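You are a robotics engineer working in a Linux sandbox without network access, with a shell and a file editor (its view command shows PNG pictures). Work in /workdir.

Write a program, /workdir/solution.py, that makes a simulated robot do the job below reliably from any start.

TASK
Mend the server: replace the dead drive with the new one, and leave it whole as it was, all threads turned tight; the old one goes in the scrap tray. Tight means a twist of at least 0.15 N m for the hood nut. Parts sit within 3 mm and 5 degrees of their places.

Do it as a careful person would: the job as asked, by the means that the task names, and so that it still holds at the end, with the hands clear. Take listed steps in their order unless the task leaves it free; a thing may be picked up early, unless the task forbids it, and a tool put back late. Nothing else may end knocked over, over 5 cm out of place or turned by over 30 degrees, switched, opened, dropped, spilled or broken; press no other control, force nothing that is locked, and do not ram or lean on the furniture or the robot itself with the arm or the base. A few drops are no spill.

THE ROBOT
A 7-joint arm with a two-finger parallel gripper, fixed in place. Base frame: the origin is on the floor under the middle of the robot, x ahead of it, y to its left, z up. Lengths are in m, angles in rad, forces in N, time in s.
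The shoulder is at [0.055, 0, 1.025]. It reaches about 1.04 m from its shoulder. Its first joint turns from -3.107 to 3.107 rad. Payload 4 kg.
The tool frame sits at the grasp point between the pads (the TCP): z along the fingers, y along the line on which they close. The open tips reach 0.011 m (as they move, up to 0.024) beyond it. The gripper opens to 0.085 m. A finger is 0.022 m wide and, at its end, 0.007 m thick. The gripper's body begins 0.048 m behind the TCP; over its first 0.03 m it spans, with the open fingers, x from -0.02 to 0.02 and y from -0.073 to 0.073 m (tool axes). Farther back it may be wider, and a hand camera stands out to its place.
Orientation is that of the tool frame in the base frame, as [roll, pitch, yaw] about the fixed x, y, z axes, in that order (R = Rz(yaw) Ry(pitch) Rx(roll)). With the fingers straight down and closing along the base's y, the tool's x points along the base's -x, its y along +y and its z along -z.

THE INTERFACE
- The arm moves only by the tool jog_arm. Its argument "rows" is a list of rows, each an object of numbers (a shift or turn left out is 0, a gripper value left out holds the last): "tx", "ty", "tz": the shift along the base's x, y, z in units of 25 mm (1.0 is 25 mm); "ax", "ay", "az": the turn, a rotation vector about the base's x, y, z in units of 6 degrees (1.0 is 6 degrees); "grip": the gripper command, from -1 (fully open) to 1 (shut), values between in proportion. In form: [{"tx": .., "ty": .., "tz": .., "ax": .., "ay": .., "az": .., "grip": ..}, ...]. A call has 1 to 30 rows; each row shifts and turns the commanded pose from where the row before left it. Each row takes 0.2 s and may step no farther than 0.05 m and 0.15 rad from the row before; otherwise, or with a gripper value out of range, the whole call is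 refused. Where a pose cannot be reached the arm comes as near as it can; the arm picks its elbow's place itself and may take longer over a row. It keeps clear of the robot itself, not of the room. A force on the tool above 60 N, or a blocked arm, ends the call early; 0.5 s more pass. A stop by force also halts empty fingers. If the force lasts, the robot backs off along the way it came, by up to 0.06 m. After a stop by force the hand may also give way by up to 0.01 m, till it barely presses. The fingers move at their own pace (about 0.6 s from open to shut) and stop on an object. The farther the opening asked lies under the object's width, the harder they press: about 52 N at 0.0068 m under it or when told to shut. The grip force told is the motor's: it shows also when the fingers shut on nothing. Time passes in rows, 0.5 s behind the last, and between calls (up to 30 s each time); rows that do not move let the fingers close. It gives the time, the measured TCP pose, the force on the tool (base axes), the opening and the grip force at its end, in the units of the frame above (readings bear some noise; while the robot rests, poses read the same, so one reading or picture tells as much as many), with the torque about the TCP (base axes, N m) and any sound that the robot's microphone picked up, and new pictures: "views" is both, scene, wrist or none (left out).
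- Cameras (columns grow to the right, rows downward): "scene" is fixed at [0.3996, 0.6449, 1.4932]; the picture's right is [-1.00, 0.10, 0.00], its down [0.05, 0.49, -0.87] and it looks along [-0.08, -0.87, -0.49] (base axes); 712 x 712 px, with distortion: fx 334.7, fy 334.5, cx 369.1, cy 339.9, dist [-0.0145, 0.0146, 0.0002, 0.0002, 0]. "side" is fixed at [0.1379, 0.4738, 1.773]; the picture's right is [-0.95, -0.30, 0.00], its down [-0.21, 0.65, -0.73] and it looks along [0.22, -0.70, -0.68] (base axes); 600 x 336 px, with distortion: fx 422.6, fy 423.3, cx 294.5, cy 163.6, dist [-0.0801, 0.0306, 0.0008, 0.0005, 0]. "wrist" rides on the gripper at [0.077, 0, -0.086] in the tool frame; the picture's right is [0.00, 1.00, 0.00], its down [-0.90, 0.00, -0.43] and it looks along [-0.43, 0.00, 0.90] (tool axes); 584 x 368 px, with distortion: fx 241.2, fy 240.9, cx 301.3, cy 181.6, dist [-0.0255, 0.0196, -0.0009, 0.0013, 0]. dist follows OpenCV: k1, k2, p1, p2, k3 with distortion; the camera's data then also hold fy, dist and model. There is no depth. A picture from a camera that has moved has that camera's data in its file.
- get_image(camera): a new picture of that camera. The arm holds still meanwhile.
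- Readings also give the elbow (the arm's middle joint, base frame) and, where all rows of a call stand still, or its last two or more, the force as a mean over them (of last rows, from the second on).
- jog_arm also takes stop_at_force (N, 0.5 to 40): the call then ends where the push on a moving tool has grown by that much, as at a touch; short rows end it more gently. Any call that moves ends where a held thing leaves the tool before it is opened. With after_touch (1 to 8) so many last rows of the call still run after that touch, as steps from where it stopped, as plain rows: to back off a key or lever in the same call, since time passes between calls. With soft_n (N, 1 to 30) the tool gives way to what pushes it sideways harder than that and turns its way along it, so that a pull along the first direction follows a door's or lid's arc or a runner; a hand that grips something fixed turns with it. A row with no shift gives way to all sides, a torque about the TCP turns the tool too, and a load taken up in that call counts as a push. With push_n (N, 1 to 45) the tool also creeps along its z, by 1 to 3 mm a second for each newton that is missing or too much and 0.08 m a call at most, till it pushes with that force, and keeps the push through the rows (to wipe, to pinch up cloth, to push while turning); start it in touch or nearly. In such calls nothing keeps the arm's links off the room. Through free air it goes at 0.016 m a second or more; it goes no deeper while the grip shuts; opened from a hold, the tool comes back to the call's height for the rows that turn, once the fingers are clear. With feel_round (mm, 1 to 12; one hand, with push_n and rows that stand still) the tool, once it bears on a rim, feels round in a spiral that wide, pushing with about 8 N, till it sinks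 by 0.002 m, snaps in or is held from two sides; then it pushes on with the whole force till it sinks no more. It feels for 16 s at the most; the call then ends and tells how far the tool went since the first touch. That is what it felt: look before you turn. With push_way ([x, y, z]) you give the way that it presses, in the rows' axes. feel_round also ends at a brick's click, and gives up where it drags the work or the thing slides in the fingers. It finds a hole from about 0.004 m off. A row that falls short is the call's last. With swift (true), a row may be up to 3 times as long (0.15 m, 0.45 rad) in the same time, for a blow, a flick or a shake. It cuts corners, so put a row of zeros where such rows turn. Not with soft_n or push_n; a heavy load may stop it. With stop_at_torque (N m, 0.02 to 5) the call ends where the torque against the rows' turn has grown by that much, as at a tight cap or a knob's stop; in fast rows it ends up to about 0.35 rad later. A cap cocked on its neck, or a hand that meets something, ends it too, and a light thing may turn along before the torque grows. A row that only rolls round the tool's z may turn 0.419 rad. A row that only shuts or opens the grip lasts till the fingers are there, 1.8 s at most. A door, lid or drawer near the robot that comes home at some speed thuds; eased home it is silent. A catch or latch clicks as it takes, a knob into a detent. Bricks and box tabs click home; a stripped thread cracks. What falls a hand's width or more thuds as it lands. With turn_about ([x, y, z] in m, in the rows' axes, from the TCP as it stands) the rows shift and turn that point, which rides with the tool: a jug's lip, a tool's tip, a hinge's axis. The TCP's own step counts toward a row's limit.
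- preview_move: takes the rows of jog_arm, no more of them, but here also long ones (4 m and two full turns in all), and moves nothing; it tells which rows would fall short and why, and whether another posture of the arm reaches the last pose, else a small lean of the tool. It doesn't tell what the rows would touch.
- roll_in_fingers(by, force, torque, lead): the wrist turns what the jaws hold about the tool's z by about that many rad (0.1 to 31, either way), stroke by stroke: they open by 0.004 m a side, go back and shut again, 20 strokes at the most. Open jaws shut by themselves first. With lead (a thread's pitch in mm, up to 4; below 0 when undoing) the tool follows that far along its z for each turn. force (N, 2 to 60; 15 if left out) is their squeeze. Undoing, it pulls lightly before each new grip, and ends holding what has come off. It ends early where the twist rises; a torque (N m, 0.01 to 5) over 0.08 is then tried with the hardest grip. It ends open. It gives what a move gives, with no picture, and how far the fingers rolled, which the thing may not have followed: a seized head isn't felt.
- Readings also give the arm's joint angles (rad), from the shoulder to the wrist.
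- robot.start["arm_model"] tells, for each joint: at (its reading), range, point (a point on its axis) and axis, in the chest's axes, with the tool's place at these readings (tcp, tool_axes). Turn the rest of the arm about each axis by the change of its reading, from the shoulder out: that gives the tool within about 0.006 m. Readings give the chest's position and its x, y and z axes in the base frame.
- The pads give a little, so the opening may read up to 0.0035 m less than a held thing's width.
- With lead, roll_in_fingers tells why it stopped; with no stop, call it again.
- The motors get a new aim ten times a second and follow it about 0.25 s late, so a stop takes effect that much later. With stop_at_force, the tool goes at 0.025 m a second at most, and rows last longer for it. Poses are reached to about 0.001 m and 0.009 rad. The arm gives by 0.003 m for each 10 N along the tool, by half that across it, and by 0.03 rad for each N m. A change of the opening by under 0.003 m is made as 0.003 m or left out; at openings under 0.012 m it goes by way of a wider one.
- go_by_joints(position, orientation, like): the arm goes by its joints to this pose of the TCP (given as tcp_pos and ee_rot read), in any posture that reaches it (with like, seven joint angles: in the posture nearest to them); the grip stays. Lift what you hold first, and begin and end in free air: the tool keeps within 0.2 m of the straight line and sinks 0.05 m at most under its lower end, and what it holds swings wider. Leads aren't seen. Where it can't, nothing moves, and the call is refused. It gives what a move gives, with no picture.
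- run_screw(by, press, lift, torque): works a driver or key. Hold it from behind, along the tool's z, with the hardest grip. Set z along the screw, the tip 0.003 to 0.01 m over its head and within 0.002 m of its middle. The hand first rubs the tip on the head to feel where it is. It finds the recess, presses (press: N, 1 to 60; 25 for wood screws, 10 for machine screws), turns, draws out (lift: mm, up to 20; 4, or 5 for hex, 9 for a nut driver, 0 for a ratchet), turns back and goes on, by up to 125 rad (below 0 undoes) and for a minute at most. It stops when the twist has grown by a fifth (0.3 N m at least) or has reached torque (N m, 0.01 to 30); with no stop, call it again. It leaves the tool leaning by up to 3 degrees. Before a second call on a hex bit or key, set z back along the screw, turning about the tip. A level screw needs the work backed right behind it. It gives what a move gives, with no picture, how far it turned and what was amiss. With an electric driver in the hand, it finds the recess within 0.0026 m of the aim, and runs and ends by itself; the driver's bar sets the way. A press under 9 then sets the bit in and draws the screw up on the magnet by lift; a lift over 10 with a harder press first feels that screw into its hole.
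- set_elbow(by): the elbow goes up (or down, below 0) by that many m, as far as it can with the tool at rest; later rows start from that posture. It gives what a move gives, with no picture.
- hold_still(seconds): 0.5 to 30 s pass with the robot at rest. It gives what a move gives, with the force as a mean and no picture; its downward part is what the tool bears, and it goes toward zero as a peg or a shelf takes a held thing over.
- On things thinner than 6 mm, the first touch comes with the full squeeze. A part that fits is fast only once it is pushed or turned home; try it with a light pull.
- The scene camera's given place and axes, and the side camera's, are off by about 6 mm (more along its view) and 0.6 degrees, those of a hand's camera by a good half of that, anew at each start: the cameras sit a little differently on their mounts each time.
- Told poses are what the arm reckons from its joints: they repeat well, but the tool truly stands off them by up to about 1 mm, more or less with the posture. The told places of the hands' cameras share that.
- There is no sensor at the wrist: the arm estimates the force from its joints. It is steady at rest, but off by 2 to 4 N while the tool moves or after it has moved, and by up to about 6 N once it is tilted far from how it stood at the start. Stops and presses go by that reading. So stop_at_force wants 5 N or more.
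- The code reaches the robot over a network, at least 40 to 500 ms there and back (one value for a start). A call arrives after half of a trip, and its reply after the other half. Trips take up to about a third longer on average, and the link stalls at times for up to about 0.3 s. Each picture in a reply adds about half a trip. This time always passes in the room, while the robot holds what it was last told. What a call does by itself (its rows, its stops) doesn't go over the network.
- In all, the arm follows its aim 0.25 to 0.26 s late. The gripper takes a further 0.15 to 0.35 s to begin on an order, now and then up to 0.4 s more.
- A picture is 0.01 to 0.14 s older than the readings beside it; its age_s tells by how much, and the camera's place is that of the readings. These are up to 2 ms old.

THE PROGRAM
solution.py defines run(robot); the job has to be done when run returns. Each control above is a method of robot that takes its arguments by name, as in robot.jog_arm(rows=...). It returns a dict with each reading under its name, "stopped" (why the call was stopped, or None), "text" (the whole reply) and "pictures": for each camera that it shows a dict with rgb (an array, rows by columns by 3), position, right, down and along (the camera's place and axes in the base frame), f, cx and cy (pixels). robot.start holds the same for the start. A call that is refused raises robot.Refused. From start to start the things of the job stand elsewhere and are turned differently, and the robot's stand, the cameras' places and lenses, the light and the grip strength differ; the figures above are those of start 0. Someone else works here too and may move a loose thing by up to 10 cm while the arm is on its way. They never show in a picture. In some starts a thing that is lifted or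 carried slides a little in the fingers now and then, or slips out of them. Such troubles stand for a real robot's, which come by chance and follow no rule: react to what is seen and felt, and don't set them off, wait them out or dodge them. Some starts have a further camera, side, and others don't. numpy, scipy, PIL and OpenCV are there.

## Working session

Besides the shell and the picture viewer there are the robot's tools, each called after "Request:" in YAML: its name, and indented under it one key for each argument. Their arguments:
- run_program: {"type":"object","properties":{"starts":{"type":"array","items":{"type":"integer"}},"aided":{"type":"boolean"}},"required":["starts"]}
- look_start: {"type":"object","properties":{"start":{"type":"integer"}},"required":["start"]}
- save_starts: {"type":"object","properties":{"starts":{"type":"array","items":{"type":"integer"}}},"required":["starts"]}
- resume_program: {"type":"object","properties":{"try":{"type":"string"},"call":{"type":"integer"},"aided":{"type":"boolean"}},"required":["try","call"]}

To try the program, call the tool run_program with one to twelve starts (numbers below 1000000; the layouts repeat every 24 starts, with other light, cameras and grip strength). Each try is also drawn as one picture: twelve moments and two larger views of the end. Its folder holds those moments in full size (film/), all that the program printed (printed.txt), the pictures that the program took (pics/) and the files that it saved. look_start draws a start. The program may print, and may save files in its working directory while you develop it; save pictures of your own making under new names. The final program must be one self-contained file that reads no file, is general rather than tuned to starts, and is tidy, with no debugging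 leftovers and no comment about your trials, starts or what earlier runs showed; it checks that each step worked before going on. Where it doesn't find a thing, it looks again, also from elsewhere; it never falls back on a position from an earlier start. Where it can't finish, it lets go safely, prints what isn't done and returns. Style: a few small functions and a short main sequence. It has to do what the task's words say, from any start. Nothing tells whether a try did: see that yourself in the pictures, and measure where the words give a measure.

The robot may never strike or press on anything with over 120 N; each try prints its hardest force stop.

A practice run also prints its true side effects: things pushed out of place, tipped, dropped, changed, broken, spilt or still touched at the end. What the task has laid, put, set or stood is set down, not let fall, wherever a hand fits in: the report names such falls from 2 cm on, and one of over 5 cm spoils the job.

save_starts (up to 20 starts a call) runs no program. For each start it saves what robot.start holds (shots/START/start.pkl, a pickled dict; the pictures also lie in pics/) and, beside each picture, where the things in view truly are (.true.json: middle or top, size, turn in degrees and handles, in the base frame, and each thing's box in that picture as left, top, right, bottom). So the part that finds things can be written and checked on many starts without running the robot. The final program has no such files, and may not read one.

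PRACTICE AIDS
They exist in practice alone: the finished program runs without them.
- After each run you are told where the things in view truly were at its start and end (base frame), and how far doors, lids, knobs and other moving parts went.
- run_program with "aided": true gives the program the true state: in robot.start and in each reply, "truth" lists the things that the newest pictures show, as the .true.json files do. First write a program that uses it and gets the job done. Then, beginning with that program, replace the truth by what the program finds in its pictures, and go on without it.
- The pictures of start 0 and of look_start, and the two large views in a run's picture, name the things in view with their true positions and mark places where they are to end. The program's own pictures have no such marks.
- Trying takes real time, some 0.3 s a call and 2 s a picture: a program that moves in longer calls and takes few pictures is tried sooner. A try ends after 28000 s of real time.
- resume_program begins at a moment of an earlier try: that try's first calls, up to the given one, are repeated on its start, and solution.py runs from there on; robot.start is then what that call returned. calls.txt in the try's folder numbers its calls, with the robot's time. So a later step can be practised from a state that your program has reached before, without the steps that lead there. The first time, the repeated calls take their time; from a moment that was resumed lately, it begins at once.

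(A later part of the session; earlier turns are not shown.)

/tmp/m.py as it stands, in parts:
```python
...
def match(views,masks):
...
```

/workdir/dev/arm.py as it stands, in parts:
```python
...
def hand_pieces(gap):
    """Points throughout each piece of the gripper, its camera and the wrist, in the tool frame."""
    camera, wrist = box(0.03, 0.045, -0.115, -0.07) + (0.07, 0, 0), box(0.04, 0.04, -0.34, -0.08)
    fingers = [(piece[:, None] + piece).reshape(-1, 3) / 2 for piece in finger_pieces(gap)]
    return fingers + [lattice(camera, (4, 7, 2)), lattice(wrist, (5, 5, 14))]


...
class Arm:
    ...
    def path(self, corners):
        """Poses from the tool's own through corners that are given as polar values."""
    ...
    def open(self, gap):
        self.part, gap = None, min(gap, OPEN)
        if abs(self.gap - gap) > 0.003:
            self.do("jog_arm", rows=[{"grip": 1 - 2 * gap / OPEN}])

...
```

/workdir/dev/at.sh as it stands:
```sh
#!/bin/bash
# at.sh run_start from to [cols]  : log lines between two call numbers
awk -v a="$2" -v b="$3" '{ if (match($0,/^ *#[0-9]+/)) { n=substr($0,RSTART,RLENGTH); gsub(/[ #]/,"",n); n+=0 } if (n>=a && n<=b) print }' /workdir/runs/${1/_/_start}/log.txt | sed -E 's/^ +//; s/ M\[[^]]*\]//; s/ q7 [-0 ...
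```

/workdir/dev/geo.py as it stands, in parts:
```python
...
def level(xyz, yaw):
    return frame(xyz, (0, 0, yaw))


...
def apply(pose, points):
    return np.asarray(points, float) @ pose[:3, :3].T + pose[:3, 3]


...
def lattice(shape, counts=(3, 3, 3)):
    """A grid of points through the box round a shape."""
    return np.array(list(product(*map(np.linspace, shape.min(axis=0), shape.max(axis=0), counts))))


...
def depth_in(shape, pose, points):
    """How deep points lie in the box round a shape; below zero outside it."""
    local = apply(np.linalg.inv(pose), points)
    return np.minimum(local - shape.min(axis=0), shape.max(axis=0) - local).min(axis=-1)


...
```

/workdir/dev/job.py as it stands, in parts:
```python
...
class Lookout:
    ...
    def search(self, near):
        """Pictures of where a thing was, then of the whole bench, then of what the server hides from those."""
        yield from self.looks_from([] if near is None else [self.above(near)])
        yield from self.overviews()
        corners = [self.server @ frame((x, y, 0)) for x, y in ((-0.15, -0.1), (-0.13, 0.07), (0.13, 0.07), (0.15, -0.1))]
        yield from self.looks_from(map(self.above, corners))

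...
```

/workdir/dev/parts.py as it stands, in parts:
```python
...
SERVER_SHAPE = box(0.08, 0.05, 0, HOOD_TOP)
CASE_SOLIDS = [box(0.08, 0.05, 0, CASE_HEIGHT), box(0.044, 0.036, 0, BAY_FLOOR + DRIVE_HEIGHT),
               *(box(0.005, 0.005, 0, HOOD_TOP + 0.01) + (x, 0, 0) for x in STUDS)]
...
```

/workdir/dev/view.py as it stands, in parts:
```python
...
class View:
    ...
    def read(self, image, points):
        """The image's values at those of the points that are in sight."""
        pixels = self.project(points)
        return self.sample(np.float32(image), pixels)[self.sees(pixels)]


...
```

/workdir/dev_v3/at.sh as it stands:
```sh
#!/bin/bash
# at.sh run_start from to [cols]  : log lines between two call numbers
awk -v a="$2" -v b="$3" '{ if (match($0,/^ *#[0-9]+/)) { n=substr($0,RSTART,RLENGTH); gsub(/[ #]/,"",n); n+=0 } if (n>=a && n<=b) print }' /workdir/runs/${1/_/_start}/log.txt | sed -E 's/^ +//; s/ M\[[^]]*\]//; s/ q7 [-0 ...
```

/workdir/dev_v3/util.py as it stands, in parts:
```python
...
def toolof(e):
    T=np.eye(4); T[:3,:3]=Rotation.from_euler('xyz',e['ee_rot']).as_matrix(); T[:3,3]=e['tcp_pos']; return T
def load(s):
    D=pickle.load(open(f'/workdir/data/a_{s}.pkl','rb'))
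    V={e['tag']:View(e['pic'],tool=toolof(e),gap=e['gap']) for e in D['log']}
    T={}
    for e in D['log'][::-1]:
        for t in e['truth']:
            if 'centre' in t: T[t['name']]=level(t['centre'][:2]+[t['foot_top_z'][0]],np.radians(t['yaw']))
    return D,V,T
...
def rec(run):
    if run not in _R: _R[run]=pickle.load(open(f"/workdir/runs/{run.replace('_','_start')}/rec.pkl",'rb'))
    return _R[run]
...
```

```bash
cd /workdir; grep -n -E "^ *(>|!|<|SETBACK|INJ|=)" runs/024_start49/log.txt | sed -E 's/ +/ /g' | cut -c1-170 | grep -i -E "setback|inj|slip|!" | head -30; cat dev/p.py | head -40; sed -n 1,60p dev/util.py
```

```text
165: ! try_best the nut slipped out of the fingers
387: ! lay_in the dead drive slipped out of the fingers
842: ! find the nut is not to be seen
915: ! find the nut is not to be seen
916: ! find_nut no loose nut is to be seen
986: ! find the nut is not to be seen
1056: ! find the nut is not to be seen
1057: ! find_nut no loose nut is to be seen
1133: ! find the nut is not to be seen
1197: ! find the nut is not to be seen
1198: ! find_nut no loose nut is to be seen
1277: ! find the nut is not to be seen
1344: ! find the nut is not to be seen
1345: ! find_nut no loose nut is to be seen
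1421: ! find the nut is not to be seen
1485: ! find the nut is not to be seen
1486: ! find_nut no loose nut is to be seen
1556: ! find the nut is not to be seen
1626: ! find the nut is not to be seen
1627: ! find_nut no loose nut is to be seen
import sys,cv2,numpy as np,pickle,glob
# p.py cols scale run:call[:cam][@crop] | file
cols,sc=int(sys.argv[1]),float(sys.argv[2]); T=[]; R={}
for f in sys.argv[3:]:
    crop=None; lab=f
    if '@' in f: f,c=f.split('@'); crop=list(map(int,c.split(',')))
    if ':' in f:
        a=f.split(':'); run=a[0] if '/' in a[0] else 'runs/'+a[0].replace('_','_start')
        if run not in R: R[run]=pickle.load(open(run+'/rec.pkl','rb'))
        a[1]=next(i for i in range(int(a[1]),len(R[run])) if R[run][i][2]['pictures']); lab=f'{a[0]}:{a[1]}'
        im=cv2.imdecode(R[run][int(a[1])][2]['pictures'][a[2] if len(a)>2 else 'wrist']['rgb'],1)[:,:,::-1].copy()
    else: im=cv2.imread(f)
    if crop: im=im[crop[1]:crop[3],crop[0]:crop[2]]
    im=cv2.resize(im,None,fx=sc,fy=sc,interpolation=cv2.INTER_CUBIC if sc>=1 else cv2.INTER_AREA)
    cv2.putText(im,lab.split('@')[0][-28:],(4,14),0,0.45,(0,255,255),1); T.append(im)
h=max(t.shape[0] for t in T); w=max(t.shape[1] for t in T)
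T=[np.pad(t,((0,h-t.shape[0]),(0,w-t.shape[1]),(0,0))) for t in T]
while len(T)%cols: T.append(T[0]*0)
cv2.imwrite('/workdir/pics/a.jpg',np.vstack([np.hstack(T[i:i+cols]) for i in range(0,len(T),cols)]),[1,90])
import pickle,sys
exec(open('/workdir/dev/geo.py').read()); exec(open('/workdir/dev/view.py').read())
def toolof(e):
    T=np.eye(4); T[:3,:3]=Rotation.from_euler('xyz',e['ee_rot']).as_matrix(); T[:3,3]=e['tcp_pos']; return T
def load(s):
    D=pickle.load(open(f'/workdir/data/a_{s}.pkl','rb'))
    V={e['tag']:View(e['pic'],tool=toolof(e),gap=e['gap']) for e in D['log']}
    T={}
    for e in D['log'][::-1]:
        for t in e['truth']:
            if 'centre' in t: T[t['name']]=level(t['centre'][:2]+[t['foot_top_z'][0]],np.radians(t['yaw']))
    return D,V,T
def draw(v,model=None,pose=None,sc=2,mask=True,crop=None):
    im=cv2.resize(v.rgb[:,:,::-1].astype(np.uint8),None,fx=sc,fy=sc,interpolation=cv2.INTER_CUBIC)
    if mask:
        c,_=cv2.findContours(cv2.resize(1-v.clear,None,fx=sc,fy=sc,interpolation=cv2.INTER_NEAREST),0,1); cv2.drawContours(im,c,-1,(0,255,255),1)
    if model is not None:
        P=v.project(apply(pose,model[:,:3]))
        for p in (P+0.5)*sc-0.5: cv2.circle(im,tuple(np.round(p*16).astype(int)),14,(255,0,255),-1,cv2.LINE_AA,4)
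    if crop: im=im[crop[1]*sc:crop[3]*sc,crop[0]*sc:crop[2]*sc]
    return im
def grid(T,cols,out='/workdir/pics/a.jpg'):
    h=max(t.shape[0] for t in T); w=max(t.shape[1] for t in T)
    T=[np.pad(t,((0,h-t.shape[0]),(0,w-t.shape[1]),(0,0))) for t in T]
    while len(T)%cols: T.append(T[0]*0)
    cv2.imwrite(out,np.vstack([np.hstack(T[i:i+cols]) for i in range(0,len(T),cols)]),[1,92])
np.set_printoptions(suppress=True,linewidth=170)
import json,glob
def camtool():
    e=pickle.load(open('/workdir/data/a_4.pkl','rb'))['log']
    M=[np.linalg.inv(toolof(x))@View(x['pic']).told for x in e]
    return np.mean(M,0)
CT=camtool()
def fromfile(f,gap=0.085,mount=np.eye(4)):
    j=json.load(open(f.replace('.png','.json'))); j['rgb']=cv2.imread(f)[:,:,::-1]
    v=View(j); return View(j,mount,v.told@np.linalg.inv(CT),gap)
def rect(v,pose,xs,ys,res=0.00025,axes=(0,1),w=0.0):
    X,Y=np.meshgrid(np.arange(xs[0],xs[1],res),np.arange(ys[1],ys[0],-res))
    P=np.full(X.shape+(3,),w); P[...,axes[0]]=X; P[...,axes[1]]=Y
    im=v.sample(v.rgb,v.project(apply(pose,P)),cv2.INTER_CUBIC)
    im=np.clip(255*(np.clip(im,0,255)/255)**0.7,0,255)[:,:,::-1].astype(np.uint8).copy()
    for x in np.arange(np.ceil(xs[0]*100),xs[1]*100):
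        u=int(round((x/100-xs[0])/res)); im[::4,min(u,im.shape[1]-1)]=(0,255,255); cv2.putText(im,str(int(x*10)),(u+1,10),0,0.35,(0,255,255))
    for y in np.arange(np.ceil(ys[0]*100),ys[1]*100):
        u=int(round((ys[1]-y/100)/res)); im[min(u,im.shape[0]-1),::4]=(0,255,255); cv2.putText(im,str(int(y*10)),(0,u-1),0,0.35,(0,255,255))
    return im
exec(open('/workdir/dev/parts.py').read())
import re
_R={}
def rec(run):
    if run not in _R: _R[run]=pickle.load(open(f"/workdir/runs/{run.replace('_','_start')}/rec.pkl",'rb'))
    return _R[run]
def mount_of(run):
    m=[l for l in open(f"/workdir/runs/{run.replace('_','_start')}/log.txt") if ' fit (' in l and l.rstrip().endswith(']')]
    if not m: return np.eye(4)
    v=eval(m[-1][m[-1].rindex('['):]); return frame(v[:3],v[3:])
def recview(run,n,held=(),mount=None):
    R=rec(run); p=dict(R[n][2]['pictures']['wrist']); p['rgb']=cv2.imdecode(p['rgb'],1)
    e=next(x[2] for x in R[n::-1] if 'tcp_pos' in x[2])
    return View(p,mount_of(run) if mount is None else mount,toolof(e),e['finger_gap'],held)
```

```bash
cd /workdir; sed -n 1,199p dev/wrap.py
```

```text
# ======== development wrapper (not part of the final program)
import pickle, traceback, os, time as _time
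_LOG = None
_STATE = dict(depth=0, n=0, truth={}, quiet=0)


def _fmt(x):
    if isinstance(x, np.ndarray) and x.shape == (4, 4):
        return f"<{x[0,3]:.4f},{x[1,3]:.4f},{x[2,3]:.4f} y{np.degrees(yaw_of(x)):.1f} t{min(tilt_of(x), np.pi - tilt_of(x)):.3f}>"
    if isinstance(x, np.ndarray):
        return str(np.round(x, 4).tolist()) if x.size < 8 else f"[{x.shape}]"
    if isinstance(x, (float, np.floating)):
        return f"{x:.4f}"
    if isinstance(x, (tuple, list)):
        return x.name if hasattr(x, "name") else "(" + ",".join(map(_fmt, x[:3])) + ")"
    if isinstance(x, (str, int, bool, np.bool_)) or x is None:
        return str(x)
    return "_"


def _say(*a):
    if _LOG:
        print("  " * _STATE["depth"] + " ".join(map(str, a)), file=_LOG, flush=True)


SLIPS = {}  # (part name, number of its carry) -> path length after which it is let fall
_CARRY = dict(counts={}, key=None, gone=0.0, arm=None)
_grasp = Arm.grasp


def _counting_grasp(self, part, pose, width):
    _grasp(self, part, pose, width)
    _CARRY["counts"][part.name] = _CARRY["counts"].get(part.name, 0) + 1
    _CARRY.update(key=(part.name, _CARRY["counts"][part.name]), gone=0.0, arm=self)


Arm.grasp = _counting_grasp


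def _inject(robot, name, k):
    arm = _CARRY["arm"]
    if name != "jog_arm" or not arm or not arm.part or _CARRY["key"] not in SLIPS or "tx" not in k["rows"][0]:
        return None
    for i, row in enumerate(k["rows"]):
        _CARRY["gone"] += 0.025 * np.linalg.norm([row["tx"], row["ty"], row["tz"]])
        if _CARRY["gone"] > SLIPS[_CARRY["key"]]:
            print(f"INJECT {_CARRY['key']} at {SLIPS.pop(_CARRY['key']):.3f}")
            rows = [dict(each) for each in k["rows"][:i + 3]]
            rows[i]["grip"] = max(-1, 1 - 2 * (arm.width + 0.007) / OPEN)
            robot.jog_arm(**{**k, "rows": rows})
            r = dict(robot.jog_arm(rows=[{"grip": 1.0}]))
            r["stopped"] = "the held thing left the tool"
            r["text"] += "\nthe held thing left the tool"
            return r


class _Proxy:
    def __init__(self, robot, replay=None, upto=0):
        self._robot, self.record = robot, []
        self.replay, self.upto, self.dir = None, upto, replay
        self.Refused = robot.Refused if robot else RuntimeError
        if replay:
            self.replay = pickle.load(open(f"{replay}/rec.pkl", "rb"))
            self.start = self._unpack(self.replay[0][2])
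        else:
            self.start = robot.start
        self.record.append(("start", {}, self._pack(self.start)))
        self._truth(self.start)

    def _pack(self, r):
        r = dict(r)
        r["pictures"] = {k: {**p, "rgb": cv2.imencode(".png", p["rgb"], [cv2.IMWRITE_PNG_COMPRESSION, 1])[1]} for k, p in (r.get("pictures") or {}).items()}
        return r

    def _unpack(self, r):
        r = dict(r)
        r["pictures"] = {k: {**p, "rgb": cv2.imdecode(p["rgb"], 1)} for k, p in r["pictures"].items()}
        return r

    def _truth(self, r):
        out = []
        nuts = 0
        for t in r.get("truth") or []:
            if "centre" in t:
                key = t["name"]
                if "server drive" in key:
                    continue
                if "nut" in key:
                    nuts += 1; key += str(nuts)
                v = (tuple(t["centre"]), t["yaw"], t["tilt"])
                if _STATE["truth"].get(key) != v:
                    _STATE["truth"][key] = v
                    out.append(f"{key} {list(t['centre'])} y{t['yaw']} t{t['tilt']}")
        if out:
            _say("   TRUTH", "; ".join(out))

    def __getattr__(self, name):
        def call(**k):
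            n = len(self.record)
            if self.replay and n <= self.upto:
                if n >= len(self.replay) or self.replay[n][0] != name:
                    raise SystemError(f"replay differs at {n}: {name}")
                r = self._unpack(self.replay[n][2])
            else:
                if self._robot is None:
                    raise SystemExit("end of replay")
                r = _inject(self._robot, name, k) or getattr(self._robot, name)(**k)
            self.record.append((name, k, self._pack(r)))
            _STATE["n"] = n
            opts = " ".join(f"{a}={b}" for a, b in k.items() if a != "rows")
            if "rows" in k:
                rows = k["rows"]
                opts = (f"grip={rows[0]['grip']:.2f} " if "grip" in rows[0] else f"x{len(rows)} ") + opts
            if "tcp_pos" in r:
                skip = ("chest", "elbow", "joint", "mean force", "stops so", "t:", "tcp_pos", "ee_rot", "ft_force", "wrist_torque", "finger_gap", "grip_force")
                rest = " | ".join(l for l in r["text"].split("\n") if l.strip() and not l.startswith(skip))
                _say(f"#{n} t{r['t']:.0f} {name} {opts} p{list(r['tcp_pos'])} F{list(r['ft_force'])} M{list(r['wrist_torque'])} gap {r['finger_gap']} gf {r['grip_force']} q7 {r['joint angles'][6]}", rest[:330])
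            else:
                if name != "preview_move" or "every row" not in r["text"]:
                    _say(f"#{n} {name} {opts}", r["text"][:200] if name == "preview_move" else "")
            self._truth(r)
            return r
        return call


def _trace(owner, name):
    f = getattr(owner, name)

    def g(self, *a, **k):
        _say(">", name, *map(_fmt, a))
        _STATE["depth"] += 1
        try:
            r = f(self, *a, **k)
        except Setback as e:
            if not getattr(e, "said", 0):
                _say("!", name, e)
                print(f"#{_STATE['n']} {name}: {e}")
            e.said = 1
            raise
        finally:
            _STATE["depth"] -= 1
        if r is not None and _fmt(r) != "_":
            _say("<", name, _fmt(r))
        return r
    setattr(owner, name, g)


_SKIP = {"awkwardness", "looks_from", "search", "note", "colour", "look_again", "go", "look_from", "overview", "overviews", "above", "handier", "upright", "within_reach", "bay_pose", "bay_grip", "bearings", "amid_bench", "stands_at", "find_part", "turn_nut"}
for _c in [c for c in list(globals().values()) if isinstance(c, type) and c.__name__ in ("Job", "Lookout", "Handler")]:
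    for _n, _f in list(vars(_c).items()):
        if callable(_f) and not _n.startswith("_") and _n not in _SKIP and not isinstance(_f, staticmethod):
            _trace(_c, _n)

_fit, _best = fit_edges, best


def fit_edges(*a, **k):
    r = _fit(*a, **k)
    import sys
    if sys._getframe(1).f_code.co_name in ("look_again", "calibrate", "measure"):
        _say("   fit", _fmt(r), _fmt(np.concatenate([a[0][0].mount[:3, 3], turn_of(a[0][0].mount)])) if len(a[0]) > 1 else "")
    return r


def best(fits):
    r = _best(fits)
    import sys
    if not sys._getframe(1).f_code.co_name.startswith(("spot_", "match_")):
        _say("   best", _fmt(r))
    return r


_match = match_masks


def match_masks(*a, **k):
    r = _match(*a, **k)
    _say("   masks", _fmt(r))
    return r


_run = run


def run(robot):
    global _LOG
    _LOG = open(globals().get("LOGFILE", "log.txt"), "w")
    proxy = _Proxy(robot, *globals().get("REPLAY", ()))
    try:
        globals().get("MAIN", _run)(proxy)
    except Exception:
        traceback.print_exc(file=_LOG)
        print(traceback.format_exc()[-600:])
    finally:
        if robot is not None:
            pickle.dump(proxy.record, open("rec.pkl", "wb"))
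        _LOG.flush()
```

```bash
cd /workdir; sed -n 760,842p runs/024_start49/log.txt | grep -E "get_image|best|>|TRUTH" | sed -E 's/^ +//' | cut -c1-150 | head -50
```

```text
#500 get_image camera=wrist 
best (<0.3708,-0.5249,0.8720 y-127.5 t0.000>,0.9118)
> put_nut_on 0.0640
> map_bench
#504 get_image camera=wrist 
#507 get_image camera=wrist 
#510 get_image camera=wrist 
> find_server
> find server _ 0.1300
#513 get_image camera=wrist 
#516 get_image camera=wrist 
best (<0.3310,-0.5766,0.8229 y52.5 t0.000>,0.9545)
< find <0.3310,-0.5766,0.8229 y52.5 t0.000>
> over_stud 0.0640
> line_up server <0.3310,-0.5766,0.7399 y-127.5 t0.000> <0.0640,0.0000,0.1575 y90.0 t0.000> 0.0350
#520 get_image camera=wrist 
fit (<0.3307,-0.5768,0.7399 y-127.6 t0.000>,0.8788) 
< line_up <0.3307,-0.5768,0.7399 y-127.6 t0.000>
< over_stud <0.2917,-0.6275,0.8974 y-37.6 t0.000>
> nut_height 0.0640
#522 get_image camera=wrist 
> find_nut
> nut_on_hood
#526 get_image camera=wrist 
best (None,0)
> nut_on_bench 0.0220
> find nut _ 0.0220
#529 get_image camera=wrist 
#532 get_image camera=wrist 
#535 get_image camera=wrist 
best (None,0)
#538 get_image camera=wrist 
#541 get_image camera=wrist 
best (None,0)
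#544 get_image camera=wrist 
best (None,0)
#547 get_image camera=wrist 
best (None,0)
#550 get_image camera=wrist 
#553 get_image camera=wrist 
best (None,0)
#556 get_image camera=wrist 
best (None,0)
#559 get_image camera=wrist 
#562 get_image camera=wrist 
best (None,0)
#565 get_image camera=wrist 
best (None,0)
#568 get_image camera=wrist 
#571 get_image camera=wrist 
```

```bash
cd /workdir; rm -f pics/a.jpg; python3 dev/p.py 3 0.8 024_49:532 024_49:535 024_49:538 024_49:541 024_49:544 024_49:547 024_49:550 024_49:553 024_49:556
```

```text
(no output)
```

View /workdir/pics/a.jpg

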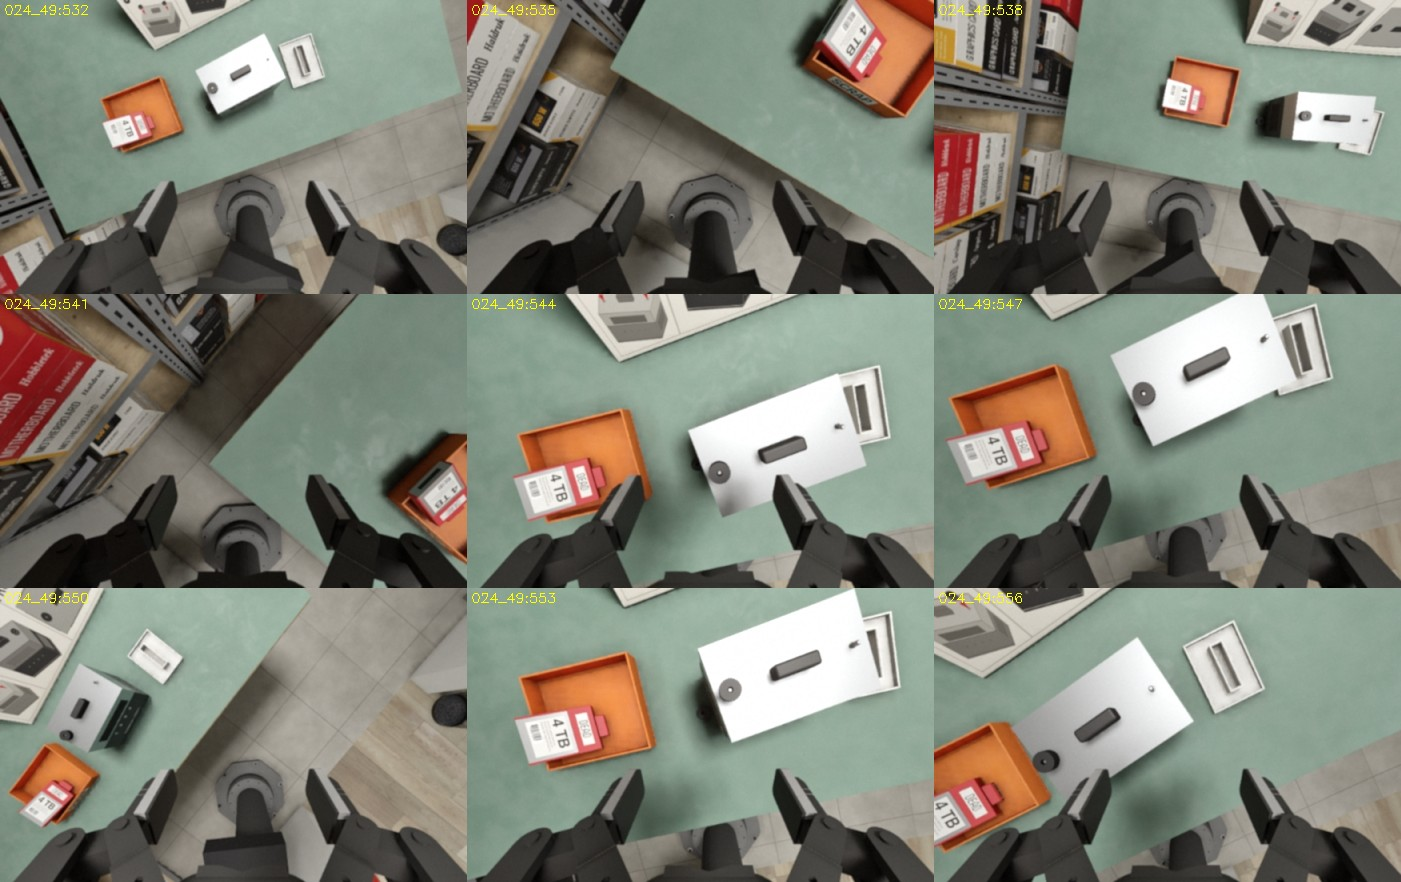

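```bash
cd /workdir; cat runs/024_start57/printed.txt | head -12 | cut -c1-150; dev/at.sh 024_57 88 100 230 | grep -v preview; echo ......; dev/at.sh 024_57 150 163 230 | grep -v preview
```

```text
#95 try_best: the nut slipped out of the fingers
#158 try_best: the nut slipped out of the fingers
INJECT ('new drive', 1) at 0.207
#323 seat: the new drive slipped out of the fingers
INJECT ('nut', 3) at 0.090
#545 line_up: the nut slipped out of the fingers
#608 find: the nut is not to be seen
#677 find: the nut is not to be seen
#677 find_nut: no loose nut is to be seen
#738 find: the nut is not to be seen
#809 find: the nut is not to be seen
#809 find_nut: no loose nut is to be seen
#88 t327 x1  p[0.3368,-0.5369,0.9039] F[1.4,-0.2,0.0] gap 0.0326 gf 0.1 
#89 t336 roll_in_fingers by=-12.0 lead=-0.8 force=25 p[0.3373,-0.5365,0.9092] F[1.4,-1.0,-0.3] gap 0.0221 gf 45.0 fingers rolled: -2.094 | strokes: 2 | stopped: it has come off its thread and is still held
TRUTH hood nut1 [0.337,-0.536,0.888] y-160.0 t0
#90 t336 grip=1.00  p[0.3373,-0.5364,0.909] F[1.4,-1.0,-0.3] gap 0.0221 gf 45.0 
#91 t338 hold_still seconds=0.5 p[0.3373,-0.5364,0.9091] F[1.4,-0.9,-0.3] gap 0.0221 gf 44.6 
> lift 0.1600 8
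#92 t339 x5 saf=8 p[0.3371,-0.5369,0.9257] F[1.0,-0.3,-0.5] gap 0.0221 gf 44.6 
TRUTH hood nut1 [0.337,-0.537,0.905] y-160.0 t0
> park_nut -0.0640
> free_spot <0.2730,-0.5377,0.7401 y-179.6 t0.000> [(8,3)] 0.0350
< free_spot <0.2600,-0.4000,0.7401 y-179.6 t0.000>
> park <0.4002,-0.4168,0.7401 y-179.6 t0.000>
> free_spot <0.4002,-0.4168,0.7401 y-179.6 t0.000> [(128,3)] 0.0450
< free_spot <0.3950,-0.3200,0.7401 y-179.6 t0.000>
> try_best (<0.3950,-0.3200,0.7401 y-179.6 t0.000>,<0.3887,-0.3200,0.7508 y-170.3 t1.571>,<0.4013,-0.3200,0.7508 y137.2 t1.571>) _ _
#94 t346 x30  p[0.3864,-0.3986,0.9253] F[1.5,-0.8,-0.2] gap 0.0221 gf 44.7 
TRUTH hood nut1 [0.386,-0.399,0.904] y130.0 t0
#95 t350 x21  p[0.3945,-0.3298,0.9249] F[-0.4,-0.9,-1.1] gap 0.0 gf 36.2 heard: thud | stopped in row 15: the held thing left the tool; 
TRUTH hood nut1 [0.393,-0.335,0.748] y84.0 t0
! try_best the nut slipped out of the fingers
> free_hand
> lift 0.1600
#96 t351 x1 saf=15 p[0.3946,-0.3299,0.9251] F[-0.4,-1.2,-0.7] gap 0.0 gf 36.5 
TRUTH hood nut1 [0.393,-0.335,0.746] y84.0 t0
> take_nut_off -0.0640
> map_bench
#98 t356 x20  p[0.2366,-0.4458,1.17] F[1.5,0.0,-0.2] gap 0.0 gf 35.7 
#99 t357 grip=-1.00  p[0.2368,-0.4458,1.1701] F[1.6,-0.1,-0.2] gap 0.0848 gf 0.0 
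#100 get_image 
......
#150 t616 roll_in_fingers by=-12.0 lead=-0.8 force=25 p[0.2086,-0.5377,0.9039] F[0.1,0.5,0.3] gap 0.0326 gf 0.1 fingers rolled: -12.008 | strokes: 6
TRUTH hood nut2 [0.209,-0.537,0.883] y81.0 t0
#151 t617 x1  p[0.2088,-0.5377,0.9043] F[-0.4,0.1,-0.3] gap 0.0326 gf 0.1 
#152 t626 roll_in_fingers by=-12.0 lead=-0.8 force=25 p[0.2091,-0.5378,0.9093] F[0.1,-1.1,0.0] gap 0.0221 gf 44.8 fingers rolled: -2.094 | strokes: 2 | stopped: it has come off its thread and is still held
TRUTH hood nut2 [0.209,-0.537,0.888] y-160.0 t0
#153 t626 grip=1.00  p[0.2091,-0.5377,0.9091] F[0.1,-0.9,-0.3] gap 0.0221 gf 45.2 
#154 t628 hold_still seconds=0.5 p[0.2091,-0.5377,0.9091] F[0.0,-0.9,-0.1] gap 0.0221 gf 44.8 
> lift 0.1600 8
#155 t629 x5 saf=8 p[0.209,-0.5378,0.9262] F[0.0,0.9,-1.0] gap 0.0221 gf 44.8 
TRUTH hood nut2 [0.209,-0.537,0.905] y-160.0 t0
> park_nut 0.0640
> free_spot <0.2726,-0.5373,0.7401 y-179.5 t0.000> [(8,3)] 0.0350
< free_spot <0.2650,-0.4000,0.7401 y-179.5 t0.000>
> park <0.1435,-0.4186,0.7401 y-179.5 t0.000>
> free_spot <0.1435,-0.4186,0.7401 y-179.5 t0.000> [(128,3)] 0.0450
< free_spot <0.1250,-0.3350,0.7401 y-179.5 t0.000>
> try_best (<0.1250,-0.3350,0.7401 y-179.5 t0.000>,<0.1187,-0.3351,0.7508 y-157.9 t1.571>,<0.1313,-0.3349,0.7508 y145.2 t1.571>) _ _
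#157 t636 x30  p[0.1914,-0.5022,0.9259] F[0.6,-0.1,0.4] gap 0.0221 gf 44.7 
TRUTH hood nut2 [0.191,-0.502,0.905] y142.0 t0
#158 t641 x30  p[0.168,-0.4506,0.926] F[2.1,-0.6,-0.5] gap 0.0 gf 35.6 heard: thud | stopped in row 21: the held thing left the tool; 
TRUTH new drive [0.05,-0.45,0.802] y-180.0 t0; hood nut2 [0.08,-0.319,0.751] y-24.0 t83; spare drive tray [0.05,-0.45,0.752] y-180.0 t0
! try_best the nut slipped out of the fingers
> free_hand
> lift 0.1600
#159 t642 x1 saf=15 p[0.168,-0.4507,0.9261] F[2.2,-0.5,-0.5] gap 0.0 gf 36.0 
TRUTH hood nut2 [-0.125,-0.166,0.507] y-71.0 t91
> take_nut_off 0.0640
> map_bench
TRUTH hood nut2 [-0.1,-0.123,0.055] y58.0 t26
#161 t646 x16  p[0.236,-0.4457,1.1704] F[0.2,0.3,-1.0] gap 0.0 gf 36.5 
TRUTH hood nut2 [-0.1,-0.129,0.052] y64.0 t0
#162 t648 grip=-1.00  p[0.2359,-0.4458,1.1701] F[0.2,0.3,-1.1] gap 0.0851 gf 0.1 
#163 get_image 
```

```bash
cd /workdir; dev/at.sh 024_52 219 226 250 | grep -v preview; echo ...; grep -n -m3 -B12 "no way there" runs/024_start52/log.txt | grep -E "masks|fit|<|get_image" | sed -E 's/ +/ /g' | cut -c1-150 | head -8; echo; grep -m1 -B22 "in the way" runs/024_start51/log.txt | grep -v preview | sed -E 's/^ +//; s/ M\[[^]]*\]//' | cut -c1-190; echo;  grep -m1 -B16 "in the way" runs/024_start59/log.txt | grep -v preview | sed -E 's/^ +//; s/ M\[[^]]*\]//' | cut -c1-190
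```

```text
#219 get_image 
fit (<0.1994,-0.6180,0.7404 y-167.9 t0.000>,0.8333) 
#220 t748 x1  p[0.1883,-0.6208,0.906] F[0.4,-0.5,1.3] gap 0.0852 gf 0.0 
< line_up <0.1994,-0.6180,0.7404 y-167.9 t0.000>
< over_bay (<0.1877,-0.6205,0.7524 y-167.9 t0.000>,<0.0000,0.0000,0.0930 y180.0 t0.000>)
#221 t753 x21 saf=8 p[0.1878,-0.6208,0.8451] F[0.4,-0.3,1.4] gap 0.0852 gf 0.1 
#222 t755 grip=1.00  p[0.1878,-0.621,0.8452] F[0.3,-0.1,1.5] gap 0.072 gf 38.8 
#223 t756 hold_still seconds=0.5 p[0.1878,-0.621,0.8452] F[0.4,0.0,1.7] gap 0.072 gf 38.8 
> unplug
#224 t762 x30  p[0.1879,-0.6211,0.8722] F[0.9,-0.1,0.0] gap 0.0612 gf 0.0 heard: pop | stopped in row 28: the held thing left the tool; 
TRUTH dead drive [0.188,-0.621,0.811] y-168.0 t0
! unplug the dead drive slipped out of the fingers
> free_hand
> lift 0.1600
#225 t765 x14 saf=15 p[0.1879,-0.6209,0.9253] F[-0.4,0.2,-2.6] gap 0.036 gf 38.9 
TRUTH dead drive [0.188,-0.621,0.86] y-168.0 t0
> scrap_dead_drive
> map_bench
...
362- #247 get_image camera=wrist 
364- #250 get_image camera=wrist 
366- #253 get_image camera=wrist 
367- masks (<0.1789,-0.5269,0.7450 y121.6 t1.080>,0.8230)
368- fit (<0.1773,-0.5235,0.7445 y116.8 t0.996>,0.9520) [-0.0018, 0.0004, 0.0019, 0.0041, 0.0011, -0.0026]
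369- < find <0.1773,-0.5235,0.7445 y116.8 t0.996>
370- < find_drive <0.1773,-0.5235,0.7445 y116.8 t0.996>
371- < is_scrapped False

#289 t864 jog_arm x11  p[0.538, -0.4603, 0.9574] F[0.1, 1.2, -0.5] gap 0.0848 gf 0.0 q7 0.115 
#290 get_image camera=wrist 
#292 t866 jog_arm x3  p[0.4851, -0.5049, 0.9576] F[0.3, 1.7, -1.6] gap 0.0848 gf 0.1 q7 0.253 
#293 get_image camera=wrist 
#295 t868 jog_arm x3  p[0.4315, -0.5495, 0.957] F[1.1, 0.6, -0.8] gap 0.0848 gf 0.1 q7 0.386 
#296 get_image camera=wrist 
masks (<0.5924,-0.5942,0.7453 y-114.7 t1.558>,0.7343)
fit (<0.5921,-0.5936,0.7453 y160.1 t1.516>,0.7289) [0.0021, -0.0028, 0.0024, -0.0081, 0.0005, 0.0032]
< find <0.5921,-0.5936,0.7453 y160.1 t1.516>
< find_drive <0.5921,-0.5936,0.7453 y160.1 t1.516>
< is_scrapped False
> fetch dead drive <0.5921,-0.5936,0.7453 y160.1 t1.516>
> try_best ((8.9840,<0.0067,0.0000,0.0543 y180.0 t0.150>,0.0720),(8.6848,<0.0085,0.0000,0.0547 y180.0 t0.299>,0.0720),(8.3856,<0.0100,0.0000,0.0552 y180.0 t0.449>,0.0720)) _ _
> take dead drive <0.5921,-0.5936,0.7453 y160.1 t1.516> <-0.0108,0.0000,0.0662 y180.0 t1.346> 0.0720
> line_up dead drive <0.5921,-0.5936,0.7453 y160.1 t1.516> <-0.0108,0.0000,0.0662 y180.0 t1.346> 0.0600
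#298 t872 jog_arm x6  p[0.5289, -0.551, 0.9271] F[-0.5, 0.3, -0.4] gap 0.0848 gf 0.1 q7 0.422 
#299 t878 jog_arm x22 stop_at_force=12 p[0.529, -0.5519, 0.8204] F[-1.0, 0.1, -0.5] gap 0.0848 gf 0.0 q7 0.48 
#300 get_image camera=wrist 
#301 t879 jog_arm x1  p[0.529, -0.5519, 0.8202] F[-1.0, 0.1, -0.5] gap 0.0848 gf 0.0 q7 0.48 
< line_up <0.5921,-0.5936,0.7453 y160.1 t1.516>
#302 t883 jog_arm x21 stop_at_force=8 p[0.5346, -0.5565, 0.779] F[-0.9, 0.8, -0.3] gap 0.0848 gf 0.1 q7 0.478 stopped in row 18: the force on the tool changed by as much as was asked; the co
#303 t885 jog_arm x7 stop_at_force=8 p[0.5347, -0.5565, 0.779] F[0.1, 0.3, 0.1] gap 0.0848 gf 0.0 q7 0.478 stopped in row 4: the force on the tool changed by as much as was asked; the comman
! take something is in the way

< find <0.0234,-0.5494,0.7404 y0.0 t0.000>
< nut_on_bench <0.0234,-0.5494,0.7404 y0.0 t0.000>
< find_nut <0.0234,-0.5494,0.7404 y0.0 t0.000>
> fetch nut <0.0234,-0.5494,0.7404 y0.0 t0.000>
> try_best ((8.9840,<0.0052,0.0000,-0.0141 y180.0 t0.150>,0.0214),(8.6848,<0.0083,0.0000,-0.0149 y180.0 t0.299>,0.0214),(8.3856,<0.0110,0.0000,-0.0151 y180.0 t0.449>,0.0214)) _ _
> take nut <0.0234,-0.5494,0.7404 y0.0 t0.000> <-0.0072,0.0042,0.0275 y150.0 t0.299> 0.0214
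#663 t1538 jog_arm grip=0.12  p[0.0262, -0.5065, 0.9578] F[1.4, -0.3, 0.8] gap 0.0375 gf 0.0 q7 0.134 
> line_up nut <0.0234,-0.5494,0.7404 y0.0 t0.000> <-0.0072,0.0042,0.0275 y150.0 t0.299> 0.0350
#665 t1544 jog_arm x29  p[0.0075, -0.5402, 0.9278] F[0.1, 0.5, 1.3] gap 0.0375 gf 0.0 q7 -1.401 
#666 t1550 jog_arm x26 stop_at_force=12 p[0.0071, -0.5398, 0.7998] F[1.0, 0.6, -0.4] gap 0.0375 gf 0.1 q7 -1.203 
#667 get_image camera=wrist 
fit (<0.0235,-0.5497,0.7404 y-0.0 t0.000>,0.8571) 
#668 t1551 jog_arm x1  p[0.0073, -0.5401, 0.8003] F[1.0, 0.7, -0.4] gap 0.0375 gf 0.1 q7 -1.203 
< line_up <0.0235,-0.5497,0.7404 y-0.0 t0.000>
#669 t1554 jog_arm x12 stop_at_force=8 p[0.013, -0.5443, 0.7792] F[1.8, -0.9, 2.4] gap 0.0375 gf 0.0 q7 -1.168 stopped in row 11: the force on the tool changed by as much as was asked; the c
#670 t1555 jog_arm x4 stop_at_force=8 p[0.0133, -0.544, 0.7789] F[1.0, 0.9, 2.1] gap 0.0375 gf 0.0 q7 -1.171 stopped in row 4: the force on the tool changed by as much as was asked; the comm
! take something is in the way
```

```bash
cd /workdir; rm -f pics/a.jpg; python3 dev/p.py 3 0.8 024_51:293 024_51:300 024_59:655 024_59:667 024_52:250 024_49:535; grep -E "TRUTH.*dead" runs/024_start51/log.txt | tail -2 | cut -c1-200; grep -E "TRUTH.*(spare|leaflet)" runs/024_start59/log.txt | tail -2 | cut -c1-300; python3 - <<'E'
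import json,glob
f=sorted(glob.glob('/workdir/shots/*/pics/*side*.true.json'))[0]
for t in (json.load(open(f)) if isinstance(json.load(open(f)),list) else json.load(open(f))['things']): print(str(t)[:260])
E
```

```text
       TRUTH dead drive [0.439, -0.521, 0.957] y-123.0 t0
       TRUTH dead drive [0.544, -0.564, 0.747] y147.0 t90
       TRUTH dead drive [0.201, -0.722, 0.747] y-118.0 t90; server leaflet [0.138, -0.885, 0.873] y170.0 t0
       TRUTH new drive [-0.046, -0.554, 0.839] y-179.0 t0; spare drive tray [-0.046, -0.553, 0.752] y-179.0 t0
{'name': 'server case', 'centre': [0.441, -0.473, 0.811], 'size': [0.16, 0.1, 0.142], 'yaw': -144.0, 'tilt': 0, 'foot_top_z': [0.74, 0.882], 'box': [267, 166, 323, 202]}
{'name': 'server hood', 'centre': [0.441, -0.473, 0.856], 'size': [0.16, 0.1, 0.067], 'yaw': -144.0, 'tilt': 0, 'foot_top_z': [0.823, 0.89], 'box': [266, 143, 324, 184]}
{'name': 'new drive', 'centre': [0.247, -0.601, 0.801], 'size': [0.015, 0.072, 0.115], 'yaw': -135.0, 'tilt': 0, 'foot_top_z': [0.744, 0.859], 'box': [352, 144, 370, 176]}
{'name': 'hood nut', 'centre': [0.493, -0.435, 0.878], 'size': [0.022, 0.022, 0.013], 'yaw': -144.0, 'tilt': 0, 'foot_top_z': [0.872, 0.885], 'box': [271, 157, 279, 164]}
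{'name': 'hood nut', 'centre': [0.389, -0.51, 0.878], 'size': [0.022, 0.022, 0.013], 'yaw': -144.0, 'tilt': 0, 'foot_top_z': [0.872, 0.885], 'box': [310, 148, 317, 155]}
{'name': 'scrap tray', 'top': [0.573, -0.29, 0.744], 'size': [0.162, 0.142], 'yaw': -135.0}
```

View /workdir/pics/a.jpg

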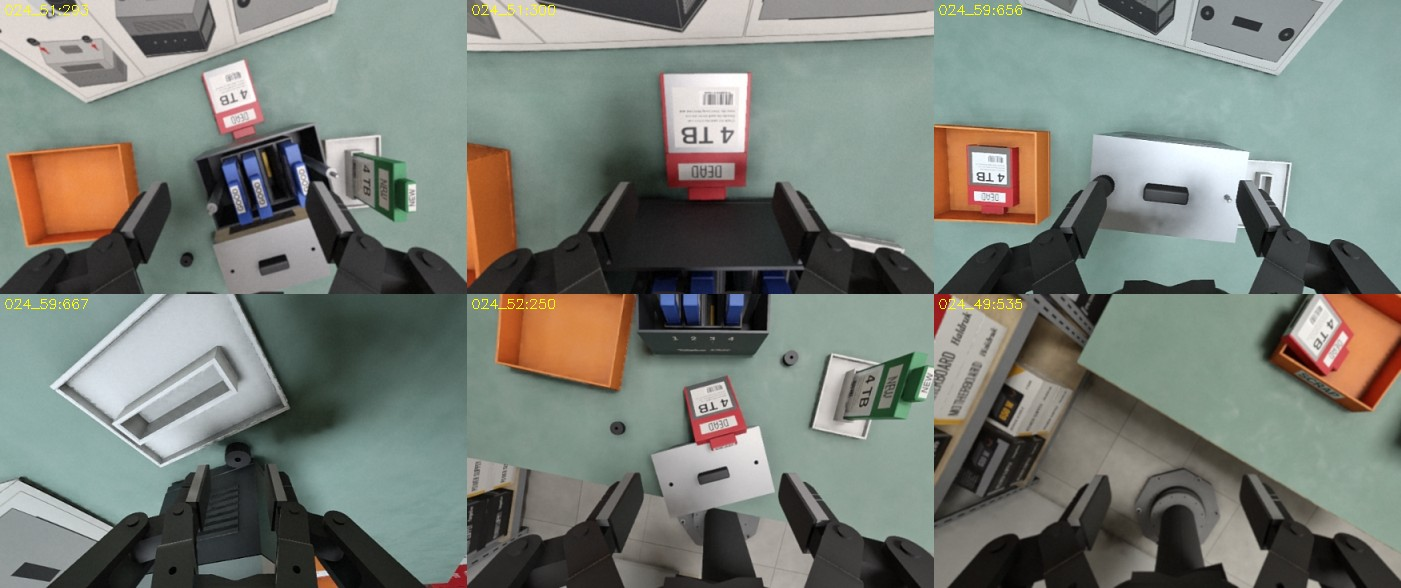

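```bash
cd /workdir; cat > dev/t45.py <<'E'
import sys; sys.path.insert(0,'/workdir/dev')
from util import *
exec(open('/workdir/dev/arm.py').read())
for run,n in (('024_51',302),('024_59',669)):
    R=rec(run); tool=toolof(R[n][2]); gap=R[n][2]['finger_gap']
    L=open(f"/workdir/runs/{run.replace('_','_start')}/log.txt").read().split(f'#{n} ')[0]
    m=re.findall(r'< line_up <([-0-9.]+),([-0-9.]+),(0.7[34][0-9]+) y([-0-9.]+) t0.000>\n *< over_',L)[-1]
    S=level([float(x) for x in m[:3]],np.radians(float(m[3])))
    print(run,m,'tool in server',(np.linalg.inv(S)@tool).round(3)[:3].tolist(), R[n][2]['wrist_torque'])
    solids=CASE_SOLIDS if '51' in run else [SERVER_SHAPE]
    for i,p in enumerate(hand_pieces(gap)):
        P=apply(tool,p); d=np.array([depth_in(s,S,P) for s in solids]); k=np.unravel_index(d.argmax(),d.shape)
        print(' piece',i,'depth',d.max().round(4),'solid',k[0],'at',p[k[1]].round(3))
    for s in solids:
        g=lattice(s,(33,21,25)); q=apply(np.linalg.inv(tool)@S,g)
        for z in np.arange(-0.02,-0.13,-0.01):
            sel=q[(abs(q[:,2]-z)<0.005)]
            if len(sel):
                j=np.hypot(sel[:,0],sel[:,1]*0.6).argmin(); print(f'   z{z:.2f}',sel[j].round(3)[:2],end='')
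        print()
E
python3 dev/t45.py; ls pics | head -30
```

```text
024_51 ('0.4464', '-0.5095', '0.7403', '-123.5') tool in server [[-0.013, 1.0, 0.01, -0.009], [0.986, 0.012, 0.167, 0.099], [0.167, 0.012, -0.986, 0.039]] [-0.23, -0.18, -0.15]
 piece 0 depth -0.0222 solid 0 at [-0.017 -0.04  -0.06 ]
 piece 1 depth -0.0316 solid 0 at [-0.012 -0.053 -0.029]
 piece 2 depth -0.0221 solid 0 at [-0.015 -0.076 -0.07 ]
 piece 3 depth -0.0327 solid 0 at [-0.012  0.041 -0.029]
 piece 4 depth -0.0232 solid 0 at [-0.015  0.016 -0.07 ]
 piece 5 depth -0.0752 solid 0 at [ 0.04  -0.045 -0.115]
 piece 6 depth -0.0069 solid 1 at [-0.04 -0.04 -0.1 ]
   z-0.02 [-0.046 -0.001]   z-0.03 [-0.044 -0.001]   z-0.04 [-0.043 -0.001]   z-0.05 [-0.041 -0.001]   z-0.06 [-0.061 -0.001]   z-0.07 [-0.115 -0.051]
   z-0.02 [-0.06  -0.002]   z-0.03 [-0.059  0.009]   z-0.04 [-0.058 -0.002]   z-0.05 [-0.056 -0.002]   z-0.06 [-0.054 -0.002]   z-0.07 [-0.052 -0.001]   z-0.08 [-0.05  -0.001]   z-0.09 [-0.049 -0.001]   z-0.10 [-0.048 -0.001]   z-0.11 [-0.09 -0.01]
   z-0.02 [-0.091 -0.05 ]   z-0.03 [-0.09 -0.05]   z-0.04 [-0.088 -0.05 ]   z-0.05 [-0.086 -0.05 ]   z-0.06 [-0.085 -0.05 ]   z-0.07 [-0.083 -0.05 ]   z-0.08 [-0.081 -0.05 ]   z-0.09 [-0.079 -0.05 ]   z-0.10 [-0.078 -0.05 ]   z-0.11 [-0.076 -0.049]   z-0.12 [-0.075 -0.049]
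   z-0.02 [-0.093  0.067]   z-0.03 [-0.092  0.068]   z-0.04 [-0.09   0.068]   z-0.05 [-0.088  0.068]   z-0.06 [-0.086  0.068]   z-0.07 [-0.085  0.068]   z-0.08 [-0.083  0.068]   z-0.09 [-0.081  0.068]   z-0.10 [-0.08   0.068]   z-0.11 [-0.078  0.069]   z-0.12 [-0.077  0.069]
024_59 ('0.1137', '-0.5928', '0.7404', '177.9') tool in server [[0.843, -0.467, -0.267, 0.102], [-0.443, -0.884, 0.146, -0.045], [-0.304, -0.005, -0.953, 0.039]] [0.0, 0.2, -0.13]
 piece 0 depth -0.0206 solid 0 at [-0.017  0.    -0.047]
 piece 1 depth -0.0139 solid 0 at [-0.012 -0.018  0.023]
 piece 2 depth -0.0219 solid 0 at [-0.015 -0.018 -0.015]
 piece 3 depth -0.0015 solid 0 at [-0.012  0.018  0.023]
 piece 4 depth -0.006 solid 0 at [-0.015  0.018 -0.015]
 piece 5 depth -0.0608 solid 0 at [ 0.04  0.03 -0.07]
 piece 6 depth -0.0065 solid 0 at [-0.04  0.02 -0.08]
   z-0.02 [-0.023  0.015]   z-0.03 [-0.027  0.015]   z-0.04 [-0.03   0.015]   z-0.05 [-0.033  0.015]   z-0.06 [-0.037  0.015]   z-0.07 [-0.04   0.015]   z-0.08 [-0.043  0.015]
a.jpg
b.jpg
m_scene0.jpg
m_scene1.jpg
m_side0.jpg
m_side1.jpg
```

```bash
cd /workdir; python3 - <<'E'
import glob,re,os
full=0
for d in sorted(glob.glob('runs/*')):
    f=d+'/log.txt'
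    if not os.path.exists(f): continue
    L=open(f).read().split('\n')
    n=sum(1 for l in L if re.match(r' *#\d+',l))
    for i,l in enumerate(L):
        if 'held thing left the tool' in l and 'stopped in row' in l:
            step=[x for x in L[:i] if re.match(r'> ',x)]
            tr=[x.split('TRUTH')[1][:110] for x in L[i+1:i+8] if 'TRUTH' in x][:2]
            print(d[5:],n,(step or [''])[-1][2:24],re.search(r'#\d+',l).group(),re.search(r'p\[[^]]*\]',l).group(),'|'.join(tr)[:170])
print(len(glob.glob('runs/*')))
E
ls runs | cut -c1-3 | uniq -c | tr '\n' ' '
```

```text
017_start12 209 take_hood_off #248 p[0.3545, -0.5621, 0.9228]  server hood [0.355, -0.563, 0.856] y-116.0 t0
017_start7 264 scrap_dead_drive #311 p[0.4431, -0.4697, 1.0121]  dead drive [0.445, -0.46, 0.772] y-131.0 t64; scrap tray [0.538, -0.396, 0.757] y-135.0 t0
020_start31 203 take_hood_off #243 p[0.2367, -0.4963, 0.974]  server hood [0.245, -0.511, 0.774] y-137.0 t0; hood nut1 [0.336, -0.425, 0.747] y-144.0 t177
021_start36 505 free_hand #134 p[0.3548, -0.3551, 0.8735]  hood nut1 [0.355, -0.355, 0.747] y-163.0 t0| hood nut1 [0.355, -0.355, 0.746] y-163.0 t0
021_start36 505 put_server_back #604 p[0.3455, -0.5592, 0.9128]  server case [0.355, -0.558, 0.811] y-116.0 t0; server hood [0.355, -0.558, 0.856] y-116.0 t0; new drive [0.34
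021_start37 388 take_nut_off 0.0640 #130 p[-0.0445, -0.629, 0.9262]  hood nut2 [-0.049, -0.57, 0.746] y159.0 t180
021_start42 474 take_hood_off #164 p[0.2008, -0.5739, 0.9335]  server hood [0.201, -0.573, 0.856] y161.0 t0
022_start52 246 take_hood_off #178 p[0.1998, -0.6179, 0.9564]  server hood [0.199, -0.619, 0.856] y-168.0 t0| server hood [0.199, -0.619, 0.856] y-168.0 t1
022_start65 226 scrap_dead_drive #232 p[0.2048, -0.5628, 0.877]  dead drive [0.203, -0.562, 0.811] y153.0 t0| dead drive [0.191, -0.486, 1.104] y106.0 t22
024_start52 269 scrap_dead_drive #224 p[0.1879, -0.6211, 0.8722]  dead drive [0.188, -0.621, 0.811] y-168.0 t0| dead drive [0.188, -0.621, 0.86] y-168.0 t0
024_start56 609 take_hood_off #191 p[0.2559, -0.3852, 0.9605]  server hood [0.258, -0.343, 0.775] y163.0 t2| server hood [0.257, -0.345, 0.774] y163.0 t0
024_start57 883 take_nut_off -0.0640 #95 p[0.3945, -0.3298, 0.9249]  hood nut1 [0.393, -0.335, 0.748] y84.0 t0| hood nut1 [0.393, -0.335, 0.746] y84.0 t0
024_start57 883 take_nut_off 0.0640 #158 p[0.168, -0.4506, 0.926]  new drive [0.05, -0.45, 0.802] y-180.0 t0; hood nut2 [0.08, -0.319, 0.751] y-24.0 t83; spare drive tray [0.05| hood nut2 [-0.125, -0.166, 0.507] y-71.0 t91
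93
      1 003       1 004       1 005       1 006       1 007       1 008       1 009      10 010       4 011       1 012       6 013       1 014       1 015       1 016       8 017       1 018       1 019      12 020      12 021      12 022       3 023      12 024       1 025 
```

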